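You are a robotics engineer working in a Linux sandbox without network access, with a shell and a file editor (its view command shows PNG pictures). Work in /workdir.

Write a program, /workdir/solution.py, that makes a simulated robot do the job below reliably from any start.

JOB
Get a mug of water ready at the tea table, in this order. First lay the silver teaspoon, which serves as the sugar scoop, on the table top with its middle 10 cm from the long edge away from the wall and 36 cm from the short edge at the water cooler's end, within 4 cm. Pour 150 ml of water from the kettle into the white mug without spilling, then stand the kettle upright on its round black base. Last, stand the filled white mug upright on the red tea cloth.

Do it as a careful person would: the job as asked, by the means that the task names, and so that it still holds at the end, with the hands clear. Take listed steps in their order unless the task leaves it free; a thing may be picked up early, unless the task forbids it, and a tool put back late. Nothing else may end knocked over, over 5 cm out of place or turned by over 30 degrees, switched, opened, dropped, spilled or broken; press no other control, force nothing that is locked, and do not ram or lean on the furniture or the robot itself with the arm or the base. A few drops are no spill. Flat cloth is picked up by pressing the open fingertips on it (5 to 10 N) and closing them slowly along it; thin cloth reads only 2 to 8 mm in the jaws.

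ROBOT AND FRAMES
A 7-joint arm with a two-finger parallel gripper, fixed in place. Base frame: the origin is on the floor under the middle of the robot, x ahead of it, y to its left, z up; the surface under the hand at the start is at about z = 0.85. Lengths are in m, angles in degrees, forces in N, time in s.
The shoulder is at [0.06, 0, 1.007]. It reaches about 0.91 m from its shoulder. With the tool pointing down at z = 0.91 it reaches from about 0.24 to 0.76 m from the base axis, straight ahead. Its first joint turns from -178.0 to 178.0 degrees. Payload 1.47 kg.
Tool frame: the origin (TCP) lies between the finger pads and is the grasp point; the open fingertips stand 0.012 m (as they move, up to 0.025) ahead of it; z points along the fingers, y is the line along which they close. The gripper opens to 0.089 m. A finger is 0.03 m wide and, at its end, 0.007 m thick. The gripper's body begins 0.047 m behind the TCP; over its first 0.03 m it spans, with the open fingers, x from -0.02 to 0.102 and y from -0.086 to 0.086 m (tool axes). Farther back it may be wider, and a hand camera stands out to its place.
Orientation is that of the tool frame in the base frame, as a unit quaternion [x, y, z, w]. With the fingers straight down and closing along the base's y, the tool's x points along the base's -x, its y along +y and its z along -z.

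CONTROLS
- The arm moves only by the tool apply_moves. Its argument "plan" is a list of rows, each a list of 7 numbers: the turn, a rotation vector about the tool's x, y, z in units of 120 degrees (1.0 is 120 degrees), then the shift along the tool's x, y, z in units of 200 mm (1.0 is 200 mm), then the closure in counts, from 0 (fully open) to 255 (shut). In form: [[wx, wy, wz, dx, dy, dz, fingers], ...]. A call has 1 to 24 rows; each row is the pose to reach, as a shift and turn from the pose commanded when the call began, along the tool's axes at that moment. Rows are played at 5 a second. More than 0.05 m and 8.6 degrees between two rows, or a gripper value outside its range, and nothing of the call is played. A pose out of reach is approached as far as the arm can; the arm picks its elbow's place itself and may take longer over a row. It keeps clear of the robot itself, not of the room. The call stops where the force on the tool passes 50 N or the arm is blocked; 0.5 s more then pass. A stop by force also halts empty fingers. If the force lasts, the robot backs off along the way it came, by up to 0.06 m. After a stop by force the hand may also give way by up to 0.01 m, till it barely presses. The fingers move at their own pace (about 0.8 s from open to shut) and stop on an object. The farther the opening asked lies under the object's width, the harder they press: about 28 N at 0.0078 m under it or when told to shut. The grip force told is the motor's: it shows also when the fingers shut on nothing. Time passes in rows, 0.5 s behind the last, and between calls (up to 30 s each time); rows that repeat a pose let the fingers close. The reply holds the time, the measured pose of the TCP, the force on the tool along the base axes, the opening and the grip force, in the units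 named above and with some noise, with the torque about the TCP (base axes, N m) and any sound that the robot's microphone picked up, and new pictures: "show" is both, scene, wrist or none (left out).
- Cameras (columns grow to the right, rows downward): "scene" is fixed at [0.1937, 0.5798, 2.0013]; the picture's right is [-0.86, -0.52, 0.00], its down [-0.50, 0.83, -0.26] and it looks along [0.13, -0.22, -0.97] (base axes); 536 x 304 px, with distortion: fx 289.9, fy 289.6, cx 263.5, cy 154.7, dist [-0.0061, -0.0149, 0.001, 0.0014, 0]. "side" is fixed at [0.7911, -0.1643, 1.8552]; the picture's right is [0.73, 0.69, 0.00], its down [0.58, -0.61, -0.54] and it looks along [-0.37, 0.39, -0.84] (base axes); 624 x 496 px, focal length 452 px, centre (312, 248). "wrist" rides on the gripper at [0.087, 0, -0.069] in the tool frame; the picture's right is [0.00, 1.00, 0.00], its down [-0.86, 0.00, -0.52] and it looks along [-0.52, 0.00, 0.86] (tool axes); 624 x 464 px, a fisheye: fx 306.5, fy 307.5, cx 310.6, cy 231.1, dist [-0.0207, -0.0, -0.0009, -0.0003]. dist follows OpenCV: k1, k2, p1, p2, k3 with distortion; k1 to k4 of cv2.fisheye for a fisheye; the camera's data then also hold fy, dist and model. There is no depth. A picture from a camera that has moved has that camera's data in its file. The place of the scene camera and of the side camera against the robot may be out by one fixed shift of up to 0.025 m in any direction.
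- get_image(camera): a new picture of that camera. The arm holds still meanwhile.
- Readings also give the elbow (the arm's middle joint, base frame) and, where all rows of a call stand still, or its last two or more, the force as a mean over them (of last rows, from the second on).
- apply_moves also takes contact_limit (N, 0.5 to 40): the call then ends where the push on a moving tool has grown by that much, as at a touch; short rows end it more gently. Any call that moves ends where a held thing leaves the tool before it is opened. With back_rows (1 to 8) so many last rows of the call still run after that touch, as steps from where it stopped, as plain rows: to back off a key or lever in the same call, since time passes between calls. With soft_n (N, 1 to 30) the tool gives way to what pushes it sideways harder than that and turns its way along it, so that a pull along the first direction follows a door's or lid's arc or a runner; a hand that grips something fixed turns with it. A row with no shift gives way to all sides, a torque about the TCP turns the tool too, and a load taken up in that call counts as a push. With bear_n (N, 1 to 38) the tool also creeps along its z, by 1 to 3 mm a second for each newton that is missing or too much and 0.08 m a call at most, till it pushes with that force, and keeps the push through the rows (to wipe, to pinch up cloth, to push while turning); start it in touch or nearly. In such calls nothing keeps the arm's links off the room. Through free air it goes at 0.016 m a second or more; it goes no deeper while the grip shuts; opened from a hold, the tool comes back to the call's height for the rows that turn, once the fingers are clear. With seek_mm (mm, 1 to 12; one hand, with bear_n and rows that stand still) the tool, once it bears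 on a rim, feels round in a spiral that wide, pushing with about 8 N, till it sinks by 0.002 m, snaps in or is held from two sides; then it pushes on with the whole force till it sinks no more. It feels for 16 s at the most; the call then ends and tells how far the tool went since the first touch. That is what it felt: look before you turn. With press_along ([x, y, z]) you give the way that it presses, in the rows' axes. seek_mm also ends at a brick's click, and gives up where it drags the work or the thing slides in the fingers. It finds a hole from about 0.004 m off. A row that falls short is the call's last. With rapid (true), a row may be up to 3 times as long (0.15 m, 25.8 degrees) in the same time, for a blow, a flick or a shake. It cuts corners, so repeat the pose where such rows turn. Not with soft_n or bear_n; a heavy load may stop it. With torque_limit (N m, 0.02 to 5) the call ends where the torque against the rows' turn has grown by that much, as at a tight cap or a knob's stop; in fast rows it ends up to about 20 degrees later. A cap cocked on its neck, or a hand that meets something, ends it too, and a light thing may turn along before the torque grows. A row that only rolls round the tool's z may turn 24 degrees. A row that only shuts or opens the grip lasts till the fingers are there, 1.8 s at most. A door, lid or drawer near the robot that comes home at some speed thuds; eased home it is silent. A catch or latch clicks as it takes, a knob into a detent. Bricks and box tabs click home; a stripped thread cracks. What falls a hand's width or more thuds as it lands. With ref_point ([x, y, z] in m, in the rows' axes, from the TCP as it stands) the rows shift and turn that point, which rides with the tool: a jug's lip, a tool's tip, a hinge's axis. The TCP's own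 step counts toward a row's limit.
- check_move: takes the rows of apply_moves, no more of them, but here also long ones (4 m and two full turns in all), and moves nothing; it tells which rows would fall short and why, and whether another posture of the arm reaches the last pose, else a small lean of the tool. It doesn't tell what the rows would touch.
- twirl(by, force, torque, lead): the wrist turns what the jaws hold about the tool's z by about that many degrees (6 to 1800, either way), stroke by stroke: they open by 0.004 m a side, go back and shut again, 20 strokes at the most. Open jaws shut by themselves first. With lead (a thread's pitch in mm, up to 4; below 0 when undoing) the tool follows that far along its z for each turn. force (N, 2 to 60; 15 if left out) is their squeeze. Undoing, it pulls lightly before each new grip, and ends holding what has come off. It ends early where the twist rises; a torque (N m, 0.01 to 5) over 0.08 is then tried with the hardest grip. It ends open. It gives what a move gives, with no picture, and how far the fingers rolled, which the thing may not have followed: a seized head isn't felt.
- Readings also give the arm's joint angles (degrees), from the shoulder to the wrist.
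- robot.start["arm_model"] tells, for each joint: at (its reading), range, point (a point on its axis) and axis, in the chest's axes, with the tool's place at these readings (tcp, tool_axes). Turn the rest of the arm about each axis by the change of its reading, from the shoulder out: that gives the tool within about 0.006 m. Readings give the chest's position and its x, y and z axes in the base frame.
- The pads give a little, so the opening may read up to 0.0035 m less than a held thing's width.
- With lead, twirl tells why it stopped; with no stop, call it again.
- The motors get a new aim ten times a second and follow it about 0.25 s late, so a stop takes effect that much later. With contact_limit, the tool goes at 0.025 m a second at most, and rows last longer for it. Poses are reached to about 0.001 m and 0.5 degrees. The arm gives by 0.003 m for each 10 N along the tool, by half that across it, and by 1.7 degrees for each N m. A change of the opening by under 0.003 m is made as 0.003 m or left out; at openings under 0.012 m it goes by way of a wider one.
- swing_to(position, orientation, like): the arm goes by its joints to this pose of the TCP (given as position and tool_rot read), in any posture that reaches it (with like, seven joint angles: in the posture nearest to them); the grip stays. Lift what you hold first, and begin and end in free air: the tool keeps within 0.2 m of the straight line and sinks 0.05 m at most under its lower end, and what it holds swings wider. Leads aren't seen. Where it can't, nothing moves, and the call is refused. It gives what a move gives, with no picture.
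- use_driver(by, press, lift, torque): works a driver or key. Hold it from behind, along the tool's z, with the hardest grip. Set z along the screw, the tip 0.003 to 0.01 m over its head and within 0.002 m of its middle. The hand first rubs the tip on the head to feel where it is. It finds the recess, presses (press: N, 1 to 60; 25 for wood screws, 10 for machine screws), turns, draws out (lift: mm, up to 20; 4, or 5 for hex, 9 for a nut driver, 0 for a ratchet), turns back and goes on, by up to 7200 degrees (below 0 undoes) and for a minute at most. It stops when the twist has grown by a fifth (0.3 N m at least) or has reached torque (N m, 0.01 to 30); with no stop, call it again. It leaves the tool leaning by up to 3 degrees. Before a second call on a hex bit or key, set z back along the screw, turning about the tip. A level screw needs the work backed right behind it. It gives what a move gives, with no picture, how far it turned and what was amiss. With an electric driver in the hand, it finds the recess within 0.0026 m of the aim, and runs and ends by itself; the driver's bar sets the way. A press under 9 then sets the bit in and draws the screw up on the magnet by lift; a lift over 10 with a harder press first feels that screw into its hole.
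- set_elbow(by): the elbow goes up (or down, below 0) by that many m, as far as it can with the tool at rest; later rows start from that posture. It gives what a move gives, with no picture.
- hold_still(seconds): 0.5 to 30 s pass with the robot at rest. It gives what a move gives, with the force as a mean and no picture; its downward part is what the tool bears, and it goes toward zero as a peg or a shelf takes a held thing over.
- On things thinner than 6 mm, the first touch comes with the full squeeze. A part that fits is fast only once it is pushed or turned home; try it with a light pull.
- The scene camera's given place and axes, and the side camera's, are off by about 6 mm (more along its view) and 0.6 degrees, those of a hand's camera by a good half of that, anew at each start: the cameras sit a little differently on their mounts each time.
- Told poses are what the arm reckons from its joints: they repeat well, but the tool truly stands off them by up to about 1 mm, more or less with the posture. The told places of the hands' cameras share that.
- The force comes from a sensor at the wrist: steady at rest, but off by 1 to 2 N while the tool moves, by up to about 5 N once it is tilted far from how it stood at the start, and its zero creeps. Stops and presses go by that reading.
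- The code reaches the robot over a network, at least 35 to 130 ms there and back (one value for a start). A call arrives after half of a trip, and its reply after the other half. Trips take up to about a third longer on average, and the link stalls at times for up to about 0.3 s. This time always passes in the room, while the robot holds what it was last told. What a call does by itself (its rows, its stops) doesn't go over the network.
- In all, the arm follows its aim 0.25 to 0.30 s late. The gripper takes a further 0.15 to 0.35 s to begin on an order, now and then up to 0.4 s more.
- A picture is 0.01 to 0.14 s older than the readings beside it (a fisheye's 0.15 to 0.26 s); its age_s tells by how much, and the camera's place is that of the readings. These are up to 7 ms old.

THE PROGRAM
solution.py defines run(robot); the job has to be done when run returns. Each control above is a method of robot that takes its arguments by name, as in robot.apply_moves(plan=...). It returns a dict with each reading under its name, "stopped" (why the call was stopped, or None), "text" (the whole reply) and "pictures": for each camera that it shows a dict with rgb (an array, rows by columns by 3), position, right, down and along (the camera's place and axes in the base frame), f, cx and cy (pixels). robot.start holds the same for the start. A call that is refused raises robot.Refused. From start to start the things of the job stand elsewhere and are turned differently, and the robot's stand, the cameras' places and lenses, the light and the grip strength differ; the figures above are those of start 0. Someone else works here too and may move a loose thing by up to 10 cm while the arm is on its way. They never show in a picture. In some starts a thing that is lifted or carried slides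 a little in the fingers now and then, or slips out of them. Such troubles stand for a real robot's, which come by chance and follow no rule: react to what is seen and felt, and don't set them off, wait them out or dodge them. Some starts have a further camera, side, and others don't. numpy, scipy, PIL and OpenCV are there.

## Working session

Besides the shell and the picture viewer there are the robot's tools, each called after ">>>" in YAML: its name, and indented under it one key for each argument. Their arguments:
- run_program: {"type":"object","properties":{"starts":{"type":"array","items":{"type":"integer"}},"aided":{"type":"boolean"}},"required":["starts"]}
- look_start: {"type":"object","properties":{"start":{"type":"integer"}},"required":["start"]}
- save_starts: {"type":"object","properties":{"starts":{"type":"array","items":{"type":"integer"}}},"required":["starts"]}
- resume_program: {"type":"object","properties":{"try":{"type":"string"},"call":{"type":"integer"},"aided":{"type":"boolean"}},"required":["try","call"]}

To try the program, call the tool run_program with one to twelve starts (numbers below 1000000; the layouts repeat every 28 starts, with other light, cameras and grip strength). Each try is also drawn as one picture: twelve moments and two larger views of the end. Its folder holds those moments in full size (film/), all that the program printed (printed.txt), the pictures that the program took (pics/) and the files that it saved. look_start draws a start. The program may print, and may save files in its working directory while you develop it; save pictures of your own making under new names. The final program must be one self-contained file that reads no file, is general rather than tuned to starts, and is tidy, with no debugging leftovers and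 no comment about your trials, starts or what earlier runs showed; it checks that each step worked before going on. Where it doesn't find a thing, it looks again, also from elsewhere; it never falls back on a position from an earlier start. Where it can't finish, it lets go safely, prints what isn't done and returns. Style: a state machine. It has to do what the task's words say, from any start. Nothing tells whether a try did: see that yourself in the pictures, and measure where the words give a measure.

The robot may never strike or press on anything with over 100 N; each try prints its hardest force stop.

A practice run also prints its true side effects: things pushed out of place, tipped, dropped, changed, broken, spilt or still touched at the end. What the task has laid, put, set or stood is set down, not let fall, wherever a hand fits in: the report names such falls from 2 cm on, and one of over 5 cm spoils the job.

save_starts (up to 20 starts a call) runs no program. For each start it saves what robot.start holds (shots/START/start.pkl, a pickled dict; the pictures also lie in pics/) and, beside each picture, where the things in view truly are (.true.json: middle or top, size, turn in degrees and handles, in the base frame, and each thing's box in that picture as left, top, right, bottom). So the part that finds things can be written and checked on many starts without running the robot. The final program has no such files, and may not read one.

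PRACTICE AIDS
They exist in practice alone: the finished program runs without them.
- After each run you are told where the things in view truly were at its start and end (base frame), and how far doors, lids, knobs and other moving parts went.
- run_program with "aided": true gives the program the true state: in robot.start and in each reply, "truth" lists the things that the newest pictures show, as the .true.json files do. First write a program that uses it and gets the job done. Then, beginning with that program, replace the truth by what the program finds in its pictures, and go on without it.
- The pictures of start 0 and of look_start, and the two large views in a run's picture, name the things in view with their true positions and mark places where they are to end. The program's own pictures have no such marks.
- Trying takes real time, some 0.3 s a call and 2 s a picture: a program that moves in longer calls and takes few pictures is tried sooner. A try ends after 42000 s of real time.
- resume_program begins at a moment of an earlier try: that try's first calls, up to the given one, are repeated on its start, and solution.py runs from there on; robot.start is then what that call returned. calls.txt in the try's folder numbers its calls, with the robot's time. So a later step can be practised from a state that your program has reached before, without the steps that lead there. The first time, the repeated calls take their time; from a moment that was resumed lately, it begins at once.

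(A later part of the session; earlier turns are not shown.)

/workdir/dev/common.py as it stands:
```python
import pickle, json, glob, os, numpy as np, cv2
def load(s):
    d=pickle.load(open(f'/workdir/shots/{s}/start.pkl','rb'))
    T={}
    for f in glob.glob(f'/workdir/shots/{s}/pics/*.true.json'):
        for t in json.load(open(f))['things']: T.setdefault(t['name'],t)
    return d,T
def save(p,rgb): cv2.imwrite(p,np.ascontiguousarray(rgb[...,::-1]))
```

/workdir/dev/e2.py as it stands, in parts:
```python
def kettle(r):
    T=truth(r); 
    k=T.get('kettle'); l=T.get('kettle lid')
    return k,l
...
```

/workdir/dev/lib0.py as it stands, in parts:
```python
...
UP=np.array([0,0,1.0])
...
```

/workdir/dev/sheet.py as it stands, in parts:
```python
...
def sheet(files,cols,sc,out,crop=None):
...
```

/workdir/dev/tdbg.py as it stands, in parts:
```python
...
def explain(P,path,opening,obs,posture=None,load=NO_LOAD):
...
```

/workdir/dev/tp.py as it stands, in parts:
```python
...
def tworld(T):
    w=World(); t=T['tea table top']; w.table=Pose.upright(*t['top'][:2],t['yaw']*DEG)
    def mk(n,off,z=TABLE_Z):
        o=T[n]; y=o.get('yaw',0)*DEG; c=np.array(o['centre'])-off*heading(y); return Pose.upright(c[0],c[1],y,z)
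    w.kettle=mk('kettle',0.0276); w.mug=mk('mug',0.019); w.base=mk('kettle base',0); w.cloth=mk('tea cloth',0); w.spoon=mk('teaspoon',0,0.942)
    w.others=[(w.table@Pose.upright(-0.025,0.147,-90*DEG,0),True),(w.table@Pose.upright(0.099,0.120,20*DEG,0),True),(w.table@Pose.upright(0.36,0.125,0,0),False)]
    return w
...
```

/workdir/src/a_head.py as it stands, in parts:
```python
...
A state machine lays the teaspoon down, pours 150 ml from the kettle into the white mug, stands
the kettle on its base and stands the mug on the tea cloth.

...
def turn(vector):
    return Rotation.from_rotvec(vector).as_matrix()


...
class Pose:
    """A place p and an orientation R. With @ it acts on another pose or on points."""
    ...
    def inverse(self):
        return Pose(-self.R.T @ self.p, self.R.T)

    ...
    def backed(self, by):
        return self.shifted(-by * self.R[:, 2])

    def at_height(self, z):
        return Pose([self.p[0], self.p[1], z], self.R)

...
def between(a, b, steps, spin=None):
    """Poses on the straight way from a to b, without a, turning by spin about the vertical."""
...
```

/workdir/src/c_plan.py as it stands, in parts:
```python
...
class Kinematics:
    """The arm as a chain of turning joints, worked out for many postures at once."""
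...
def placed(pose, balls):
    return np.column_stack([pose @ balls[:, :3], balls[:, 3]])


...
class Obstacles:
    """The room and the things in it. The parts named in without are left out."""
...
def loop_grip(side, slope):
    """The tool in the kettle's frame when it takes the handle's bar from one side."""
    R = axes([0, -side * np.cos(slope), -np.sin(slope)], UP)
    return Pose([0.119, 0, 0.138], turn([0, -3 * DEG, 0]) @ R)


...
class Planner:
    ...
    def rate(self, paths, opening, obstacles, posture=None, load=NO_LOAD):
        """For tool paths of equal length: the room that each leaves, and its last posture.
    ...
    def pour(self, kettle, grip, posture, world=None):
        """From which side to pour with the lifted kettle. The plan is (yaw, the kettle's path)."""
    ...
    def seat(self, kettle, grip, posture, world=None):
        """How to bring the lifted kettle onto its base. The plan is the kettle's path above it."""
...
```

```bash
cd /workdir/dev; cat > t2.py <<'EOF'
from tdbg import *
s=int(sys.argv[1]); d,T=load(s); w=tworld(T); P=Planner(Kinematics(d),w)
w.spoon=Pose(w.spoon_goal,w.spoon.R)
l=w.kettle.at_height(TABLE_Z+CARRY_HEIGHT)
for slope in (30,38):
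  for side in (1,-1):
    grip=loop_grip(side,slope*DEG); taken=w.kettle@grip
    path=[taken.backed(LOOP_APPROACH),taken]+between(taken,l@grip,3)
    (room,),(q,)=P.rate([path],LOOP_OPENING,Obstacles(w,('kettle',)))
    print('slope',slope,'side',side,'take',room)
    if room<0.008: explain(P,path[:2],LOOP_OPENING,Obstacles(w,('kettle',))); continue
    po=P.pour(l,grip,q); print(' pour',po.room,po.plan and po.plan[0]/DEG)
    if po.plan:
        se=P.seat(po.plan[1][-1],grip,po.posture); print(' seat',se.room)
        if se.plan is None:
            for yaw in range(-180,180,45):
                a=Pose(w.base.p+BASE_SEAT*UP,turn(UP*yaw*DEG)); print(yaw,end=' '); explain(P,[a@grip],LOOP_OPENING,Obstacles(w,('kettle','base','table')),None,placed(grip.inverse(),KETTLE_SHELL))
EOF
python3 t2.py 12; python3 t2.py 13
```

```text
slope 30 side 1 take 0.0950053961495354
 pour 0.04020012000923352 -150.0
 seat -inf
-180 0 clear 0.008 ball 62/28 [-0.08   0.172  0.119  0.   ] at [-0.371  0.23   0.019] own 0.394 miss 0.0002 slack 1.28 [ 51  31  35  95  66  -1 -83]
-135 0 clear 0.002 ball 38/28 [ 0.052  0.188 -0.03   0.011] at [-0.359  0.225  0.207] own 0.462 miss 0.0000 slack 1.09 [  51   31    7   84   62   68 -105]
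-90 0 clear -0.034 ball 5/28 [ 0.     0.    -0.25   0.045] at [-0.126  0.227  0.282] own 0.495 miss 0.0932 slack 0.25 [  38   63   27   36   24  114 -111]
-45 0 clear -0.177 ball 5/28 [ 0.     0.    -0.25   0.045] at [-0.246  0.37   0.282] own 0.528 miss 0.2491 slack 0.23 [  53   57    6   36    5  130 -162]
0 0 clear -0.193 ball 5/28 [ 0.     0.    -0.25   0.045] at [-0.432  0.386  0.282] own 0.559 miss 0.3022 slack 0.25 [ 74  59 -14  36 -10 120 148]
45 0 clear -0.120 ball 5/28 [ 0.     0.    -0.25   0.045] at [-0.575  0.266  0.282] own 0.559 miss 0.2533 slack 0.25 [ 88  63 -25  36 -20  96 112]
90 0 clear -0.136 ball 5/28 [ 0.     0.    -0.25   0.045] at [-0.591  0.08   0.282] own 0.559 miss 0.1163 slack 0.31 [ 93  65 -34  40 -24  64  89]
135 0 clear -0.042 ball 13/28 [ 0.    -0.05  -0.062  0.016] at [-0.526  0.1    0.191] own 0.508 miss 0.0000 slack 0.73 [ 89  49 -17  64 -49  25  78]
slope 30 side -1 take 0.028584853627096715
 pour 0.039530073903497165 -135.0
 seat -inf
-180 0 clear -0.136 ball 5/28 [ 0.     0.    -0.25   0.045] at [-0.591  0.227  0.282] own 0.559 miss 0.2506 slack 0.22 [ 83  57  -6  36  -4 130 162]
-135 0 clear -0.120 ball 5/28 [ 0.     0.    -0.25   0.045] at [-0.575  0.041  0.282] own 0.496 miss 0.0961 slack 0.25 [ 98  63 -27  36 -24 115 112]
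-90 0 clear 0.008 ball 56/28 [-0.08  -0.172  0.119  0.   ] at [-0.346  0.23   0.019] own 0.462 miss 0.0000 slack 1.08 [ 85  32  -7  84 -62  69 105]
-45 0 clear 0.007 ball 54/28 [-0.075 -0.126  0.133  0.   ] at [-0.359  0.231  0.019] own 0.394 miss 0.0002 slack 1.27 [ 82  30 -32  95 -71   1  86]
0 0 clear -0.038 ball 20/28 [0.009 0.028 0.015 0.007] at [-0.267  0.269  0.159] own 0.506 miss 0.0000 slack 0.74 [ 47  48  17  64  49  24 -77]
45 0 clear -0.099 ball 24/28 [ 0.     0.05  -0.062  0.016] at [-0.305  0.321  0.191] own 0.559 miss 0.1140 slack 0.31 [ 42  65  34  40  24  63 -89]
90 0 clear -0.193 ball 5/28 [ 0.     0.    -0.25   0.045] at [-0.285  0.386  0.282] own 0.559 miss 0.2519 slack 0.25 [  48   64   25   36   20   96 -112]
135 0 clear -0.177 ball 5/28 [ 0.     0.    -0.25   0.045] at [-0.471  0.37   0.282] own 0.559 miss 0.3023 slack 0.25 [  61   59   14   36   10  119 -148]
slope 38 side 1 take 0.10229283292566418
 pour 0.04020012000921052 -150.0
 seat -inf
-180 0 clear 0.008 ball 62/28 [-0.063  0.172  0.129  0.   ] at [-0.371  0.23   0.019] own 0.413 miss 0.0001 slack 1.28 [ 64  28  16  96  42  10 -53]
-135 0 clear 0.002 ball 38/28 [ 0.047  0.188 -0.037  0.011] at [-0.359  0.225  0.207] own 0.464 miss 0.0000 slack 1.04 [ 53  31   6  82  53  67 -98]
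-90 0 clear -0.021 ball 5/28 [ 0.     0.    -0.25   0.045] at [-0.141  0.214  0.311] own 0.495 miss 0.0850 slack 0.25 [  41   60   24   36   21  112 -113]
-45 0 clear -0.157 ball 5/28 [ 0.     0.    -0.25   0.045] at [-0.248  0.35   0.311] own 0.528 miss 0.2282 slack 0.22 [  54   56    5   36    4  126 -163]
0 0 clear -0.178 ball 5/28 [ 0.     0.    -0.25   0.045] at [-0.419  0.371  0.311] own 0.559 miss 0.2810 slack 0.25 [ 73  58 -13  36  -9 116 149]
45 0 clear -0.101 ball 5/28 [ 0.     0.    -0.25   0.045] at [-0.556  0.264  0.311] own 0.559 miss 0.2418 slack 0.25 [ 85  62 -23  36 -17  94 112]
90 0 clear -0.121 ball 5/28 [ 0.     0.    -0.25   0.045] at [-0.576  0.093  0.311] own 0.559 miss 0.1190 slack 0.30 [ 91  63 -30  39 -20  65  85]
135 0 clear -0.041 ball 13/28 [ 0.    -0.05  -0.062  0.016] at [-0.525  0.105  0.198] own 0.522 miss 0.0000 slack 0.62 [ 85  50 -11  58 -35  32  61]
slope 38 side -1 take 0.053939614934829336
 pour 0.03953007390348586 -135.0
 seat -inf
-180 0 clear -0.121 ball 5/28 [ 0.     0.    -0.25   0.045] at [-0.576  0.214  0.311] own 0.559 miss 0.2296 slack 0.20 [ 82  56  -5  36  -4 126 163]
-135 0 clear -0.101 ball 5/28 [ 0.     0.    -0.25   0.045] at [-0.556  0.042  0.311] own 0.496 miss 0.0876 slack 0.25 [ 95  60 -24  36 -21 113 113]
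-90 0 clear 0.008 ball 56/28 [-0.063 -0.172  0.129  0.   ] at [-0.346  0.23   0.019] own 0.464 miss 0.0000 slack 1.03 [ 83  31  -6  81 -53  68  98]
-45 0 clear 0.007 ball 54/28 [-0.056 -0.126  0.142  0.   ] at [-0.359  0.231  0.019] own 0.412 miss 0.0001 slack 1.28 [ 72  28 -16  96 -44  11  54]
0 0 clear -0.038 ball 20/28 [0.009 0.028 0.015 0.007] at [-0.267  0.269  0.157] own 0.520 miss 0.0000 slack 0.64 [ 50  50  11  59  35  31 -61]
45 0 clear -0.098 ball 24/28 [ 0.     0.05  -0.062  0.016] at [-0.31   0.32   0.198] own 0.559 miss 0.1169 slack 0.31 [ 45  63  30  39  19  64 -85]
90 0 clear -0.178 ball 5/28 [ 0.     0.    -0.25   0.045] at [-0.298  0.371  0.311] own 0.559 miss 0.2406 slack 0.25 [  50   62   23   36   18   94 -112]
135 0 clear -0.157 ball 5/28 [ 0.     0.    -0.25   0.045] at [-0.469  0.35   0.311] own 0.559 miss 0.2812 slack 0.25 [  63   58   13   36    9  116 -148]
slope 30 side 1 take -1.0
0 clear -0.012 ball 13/28 [ 0.    -0.05  -0.062  0.016] at [-0.3    0.234  0.209] own 0.548 miss 0.0965 slack 0.25 [ 86  63 -28  36 -28 103 108]
1 clear -0.014 ball 13/28 [ 0.    -0.05  -0.062  0.016] at [-0.235  0.236  0.172] own 0.532 miss 0.0656 slack -0.15 [ 77  77 -32  13 -24 108 102]
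slope 30 side -1 take -1.0
0 clear -0.012 ball 24/28 [ 0.     0.05  -0.062  0.016] at [-0.062  0.234  0.209] own 0.507 miss 0.0014 slack -0.01 [ 29  68  14  22  47  98 -97]
1 clear -0.014 ball 24/28 [ 0.     0.05  -0.062  0.016] at [-0.127  0.236  0.172] own 0.513 miss 0.0010 slack 0.42 [  34   57    9   46   53   86 -106]
slope 38 side 1 take -1.0
0 clear -0.011 ball 13/28 [ 0.    -0.05  -0.062  0.016] at [-0.289  0.233  0.225] own 0.545 miss 0.0887 slack 0.25 [ 84  59 -26  36 -24 101 107]
1 clear -0.013 ball 13/28 [ 0.    -0.05  -0.062  0.016] at [-0.23   0.235  0.179] own 0.531 miss 0.0583 slack -0.15 [ 75  74 -29  13 -21 107 102]
slope 38 side -1 take -1.0
0 clear -0.011 ball 24/28 [ 0.     0.05  -0.062  0.016] at [-0.073  0.233  0.225] own 0.506 miss 0.0024 slack -0.00 [ 31  65  15  22  38  97 -94]
1 clear -0.013 ball 24/28 [ 0.     0.05  -0.062  0.016] at [-0.132  0.235  0.179] own 0.513 miss 0.0008 slack 0.41 [  36   55    9   46   45   84 -102]
```

>>> look_start:
  start: 13

```text
time: 0.0
position: [0.2969, 0.2555, 1.2546]
tool_rot: [-0.002, 1.0, 0.002, 0.0]
contact_force: [0.0, 0.0, 0.0]
moment: [0.0, 0.0, 0.0]
opening: 0.0888
gripper_force: 0.1
joint angles: [45.0, -13.8, 1.5, 82.4, 0.6, 111.3, -133.6]
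elbow: [0.0461, -0.0118, 1.3042]
chest position: [-0.0, 0.0, 1.0069]
chest axes: [[1.0, 0.0, 0.0], [0.0, 1.0, 0.0], [0.0, 0.0, 1.0]]
pictures: runs/008_start13/pics/000_scene.png, runs/008_start13/pics/000_wrist.png, runs/008_start13/pics/000_side.png
```

View /workdir/runs/008_start13/pics/000_side.png

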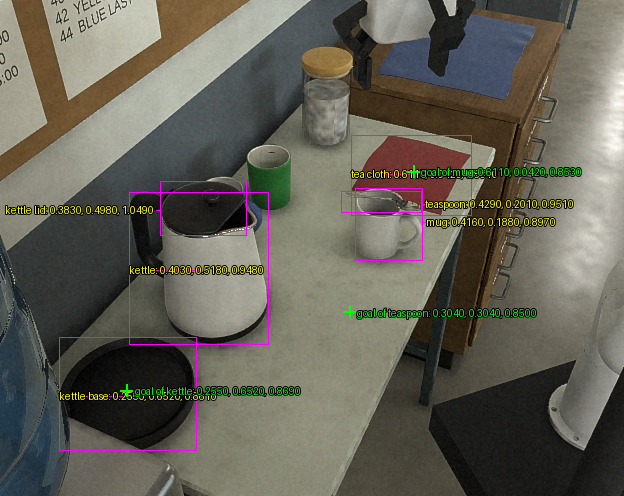

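View /workdir/shots/12/pics/000_side.png

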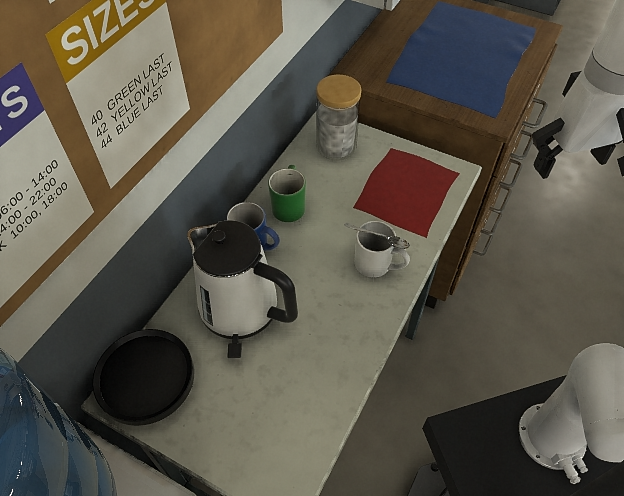

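```bash
cd /workdir; cat dev/sheet.py; python3 dev/sheet.py 2 1 runs/006_start0/pics/026_wrist.png runs/006_start0/pics/030_wrist.png runs/006_start0/pics/039_wrist.png runs/006_start0/pics/097_wrist.png; python3 - <<'EOF'
import sys; sys.path.insert(0,'/workdir/dev')
from common import *
from scipy.spatial.transform import Rotation as Rot
for s in range(0,40,2):
    d,T=load(s); w=d['pictures']['wrist']; R=Rot.from_quat(d['tool_rot']).as_matrix()
    print(s,np.round(R.T@(np.array(w['position'])-d['position']),4),np.round(R.T@w['along'],3),w['rgb'].shape,w['f'],w['cx'],w['cy'],w.get('model'),w['dist'],'|',np.round(d['pictures']['scene']['position'],2),d['pictures']['scene']['rgb'].shape,d['pictures']['scene']['f'],d['position'])
EOF
```

```text
import sys,glob,cv2,numpy as np
def sheet(files,cols,sc,out,crop=None):
    ims=[]
    for f in files:
        im=cv2.imread(f)
        if crop: im=im[crop[1]:crop[3],crop[0]:crop[2]]
        im=cv2.resize(im,None,fx=sc,fy=sc,interpolation=cv2.INTER_CUBIC if sc>1 else cv2.INTER_AREA)
        cv2.putText(im,f.split('/')[-1][:-4],(3,14),0,0.5,(0,255,255),1); ims.append(im)
    H=max(i.shape[0] for i in ims);W=max(i.shape[1] for i in ims)
    rows=(len(ims)+cols-1)//cols
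    M=np.zeros((H*rows,W*cols,3),np.uint8)
    for k,i in enumerate(ims): M[k//cols*H:k//cols*H+i.shape[0],k%cols*W:k%cols*W+i.shape[1]]=i
    cv2.imwrite(out,M)
if __name__=='__main__':
    sheet(sys.argv[3:],int(sys.argv[1]),float(sys.argv[2]),'/workdir/dev/sheet.png')
0 [ 0.0866  0.0008 -0.0699] [-0.517  0.002  0.856] (464, 624, 3) 306.5 310.6 231.1 fisheye [-0.0207 -0.     -0.0009 -0.0003] | [0.19 0.58 2.  ] (304, 536, 3) 289.9 [0.2822, 0.2753, 1.2295]
2 [ 0.0861 -0.0008 -0.0705] [-0.516  0.001  0.856] (464, 624, 3) 306.5 310.6 231.1 fisheye [-0.0207 -0.     -0.0009 -0.0003] | [0.31 0.03 2.02] (304, 536, 3) 320.0 [0.3199, -0.0211, 1.2142]
4 [ 0.0871 -0.0006 -0.0701] [-0.518  0.001  0.855] (464, 624, 3) 306.5 310.6 231.1 fisheye [-0.0207 -0.     -0.0009 -0.0003] | [0.39 0.25 2.08] (304, 536, 3) 298.1 [0.2834, 0.3655, 1.2015]
6 [ 0.0874  0.0007 -0.0701] [-0.517 -0.     0.856] (464, 624, 3) 306.5 310.6 231.1 fisheye [-0.0207 -0.     -0.0009 -0.0003] | [0.75 0.08 1.98] (304, 536, 3) 299.7 [0.3226, 0.2215, 1.2491]
8 [ 0.0859  0.0005 -0.0697] [-0.516 -0.     0.856] (464, 624, 3) 306.5 310.6 231.1 fisheye [-0.0207 -0.     -0.0009 -0.0003] | [0.43 0.19 2.04] (304, 536, 3) 277.4 [0.3619, -0.0041, 1.2079]
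10 [ 0.0861  0.0007 -0.0701] [-0.517  0.     0.856] (464, 624, 3) 306.5 310.6 231.1 fisheye [-0.0207 -0.     -0.0009 -0.0003] | [0.37 0.14 2.04] (304, 536, 3) 290.7 [0.0656, 0.4206, 1.2101]
12 [ 0.0862  0.0006 -0.0697] [-0.516 -0.     0.857] (464, 624, 3) 306.5 310.6 231.1 fisheye [-0.0207 -0.     -0.0009 -0.0003] | [ 0.03 -0.02  2.31] (304, 536, 3) 413.5 [0.3209, 0.0019, 1.2447]
14 [ 0.0854  0.0001 -0.0705] [-0.517 -0.001  0.856] (464, 624, 3) 306.5 310.6 231.1 fisheye [-0.0207 -0.     -0.0009 -0.0003] | [0.66 0.24 2.  ] (304, 536, 3) 327.1 [0.3763, 0.2682, 1.2011]
16 [ 0.0864  0.0011 -0.0706] [-0.515 -0.003  0.857] (464, 624, 3) 306.5 310.6 231.1 fisheye [-0.0207 -0.     -0.0009 -0.0003] | [0.76 0.11 1.98] (304, 536, 3) 283.8 [0.1869, 0.4234, 1.1955]
18 [ 0.0872 -0.0008 -0.0699] [-0.516 -0.     0.856] (464, 624, 3) 306.5 310.6 231.1 fisheye [-0.0207 -0.     -0.0009 -0.0003] | [0.68 0.04 1.96] (304, 536, 3) 280.0 [0.3107, 0.2387, 1.2431]
20 [ 0.0863 -0.0008 -0.0699] [-0.516 -0.     0.857] (464, 624, 3) 306.5 310.6 231.1 fisheye [-0.0207 -0.     -0.0009 -0.0003] | [0.35 0.4  2.03] (304, 536, 3) 290.5 [0.3798, 0.0967, 1.2377]
22 [ 0.0857  0.0001 -0.0699] [-0.515  0.001  0.857] (464, 624, 3) 306.5 310.6 231.1 fisheye [-0.0207 -0.     -0.0009 -0.0003] | [0.41 0.47 2.07] (304, 536, 3) 304.4 [0.3207, 0.0027, 1.2697]
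24 [ 0.0877 -0.0001 -0.0704] [-0.517 -0.001  0.856] (464, 624, 3) 306.5 310.6 231.1 fisheye [-0.0207 -0.     -0.0009 -0.0003] | [0.74 0.1  1.95] (304, 536, 3) 289.7 [0.3722, 0.0566, 1.2122]
26 [ 0.0874  0.0005 -0.0699] [-0.519  0.     0.855] (464, 624, 3) 306.5 310.6 231.1 fisheye [-0.0207 -0.     -0.0009 -0.0003] | [0.17 0.34 2.02] (304, 536, 3) 413.5 [0.3897, 0.0394, 1.2237]
28 [ 0.0856 -0.0002 -0.07  ] [-0.516 -0.     0.857] (464, 624, 3) 306.5 310.6 231.1 fisheye [-0.0207 -0.     -0.0009 -0.0003] | [0.55 0.46 2.04] (304, 536, 3) 413.5 [0.3208, 0.0033, 1.1806]
30 [ 0.0873  0.0006 -0.0697] [-0.519  0.     0.855] (464, 624, 3) 306.5 310.6 231.1 fisheye [-0.0207 -0.     -0.0009 -0.0003] | [0.5  0.06 2.02] (304, 536, 3) 299.8 [0.0846, 0.309, 1.277]
32 [ 0.0874  0.0011 -0.0702] [-0.517 -0.002  0.856] (464, 624, 3) 306.5 310.6 231.1 fisheye [-0.0207 -0.     -0.0009 -0.0003] | [0.18 0.3  2.05] (304, 536, 3) 413.5 [0.4668, -0.0744, 1.1812]
34 [ 0.0876 -0.0001 -0.07  ] [-0.517 -0.001  0.856] (464, 624, 3) 306.5 310.6 231.1 fisheye [-0.0207 -0.     -0.0009 -0.0003] | [0.75 0.14 2.  ] (304, 536, 3) 305.9 [0.2199, 0.3245, 1.2621]
36 [ 0.0874  0.0006 -0.0701] [-0.516  0.001  0.856] (464, 624, 3) 306.5 310.6 231.1 fisheye [-0.0207 -0.     -0.0009 -0.0003] | [0.68 0.19 1.99] (304, 536, 3) 305.6 [0.3679, 0.3129, 1.1841]
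38 [ 0.0864 -0.0006 -0.0697] [-0.518 -0.002  0.855] (464, 624, 3) 306.5 310.6 231.1 fisheye [-0.0207 -0.     -0.0009 -0.0003] | [0.25 0.51 2.04] (304, 536, 3) 291.4 [0.3463, 0.1871, 1.2585]
```

View /workdir/dev/sheet.png

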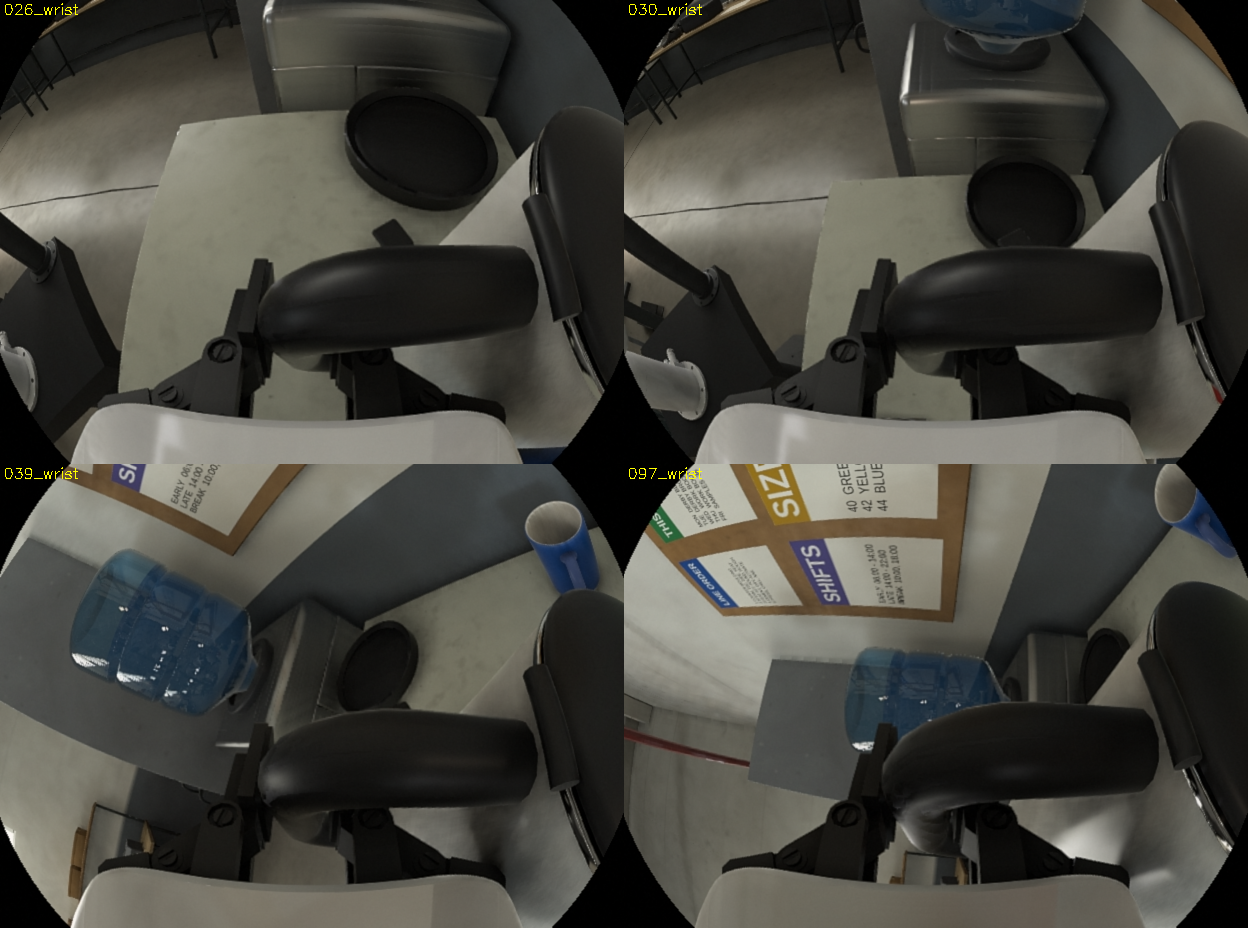

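```bash
cd /workdir; python3 - <<'EOF'
import sys; sys.path.insert(0,'/workdir/dev')
from common import *
ims=[]
for s in (0,1,2,3,4,6,10,15,16,21,26,27):
    d,T=load(s); im=d['pictures']['scene']['rgb'].copy(); cv2.putText(im,str(s),(3,14),0,0.5,(255,255,0),1); ims.append(im)
    if s==0: print(T['tea cloth'],T.keys())
save('dev/sheet.png',np.vstack([np.hstack(ims[i:i+3]) for i in range(0,12,3)]))
EOF
```

```text
{'name': 'tea cloth', 'centre': [0.646, 0.078, 0.851], 'corners': [[0.656, -0.063, 0.851], [0.784, 0.064, 0.851], [0.63, 0.216, 0.851], [0.502, 0.089, 0.851]], 'top_z': 0.851, 'own_corners': [[0.502, 0.089, 0.851], [0.656, -0.063, 0.851], [0.784, 0.064, 0.851], [0.63, 0.216, 0.851]], 'lies_open': 1.0, 'box': [181, 247, 281, 346]} dict_keys(['teaspoon', 'tea table top', 'kettle', 'mug', 'kettle base', 'tea cloth', 'kettle lid'])
```

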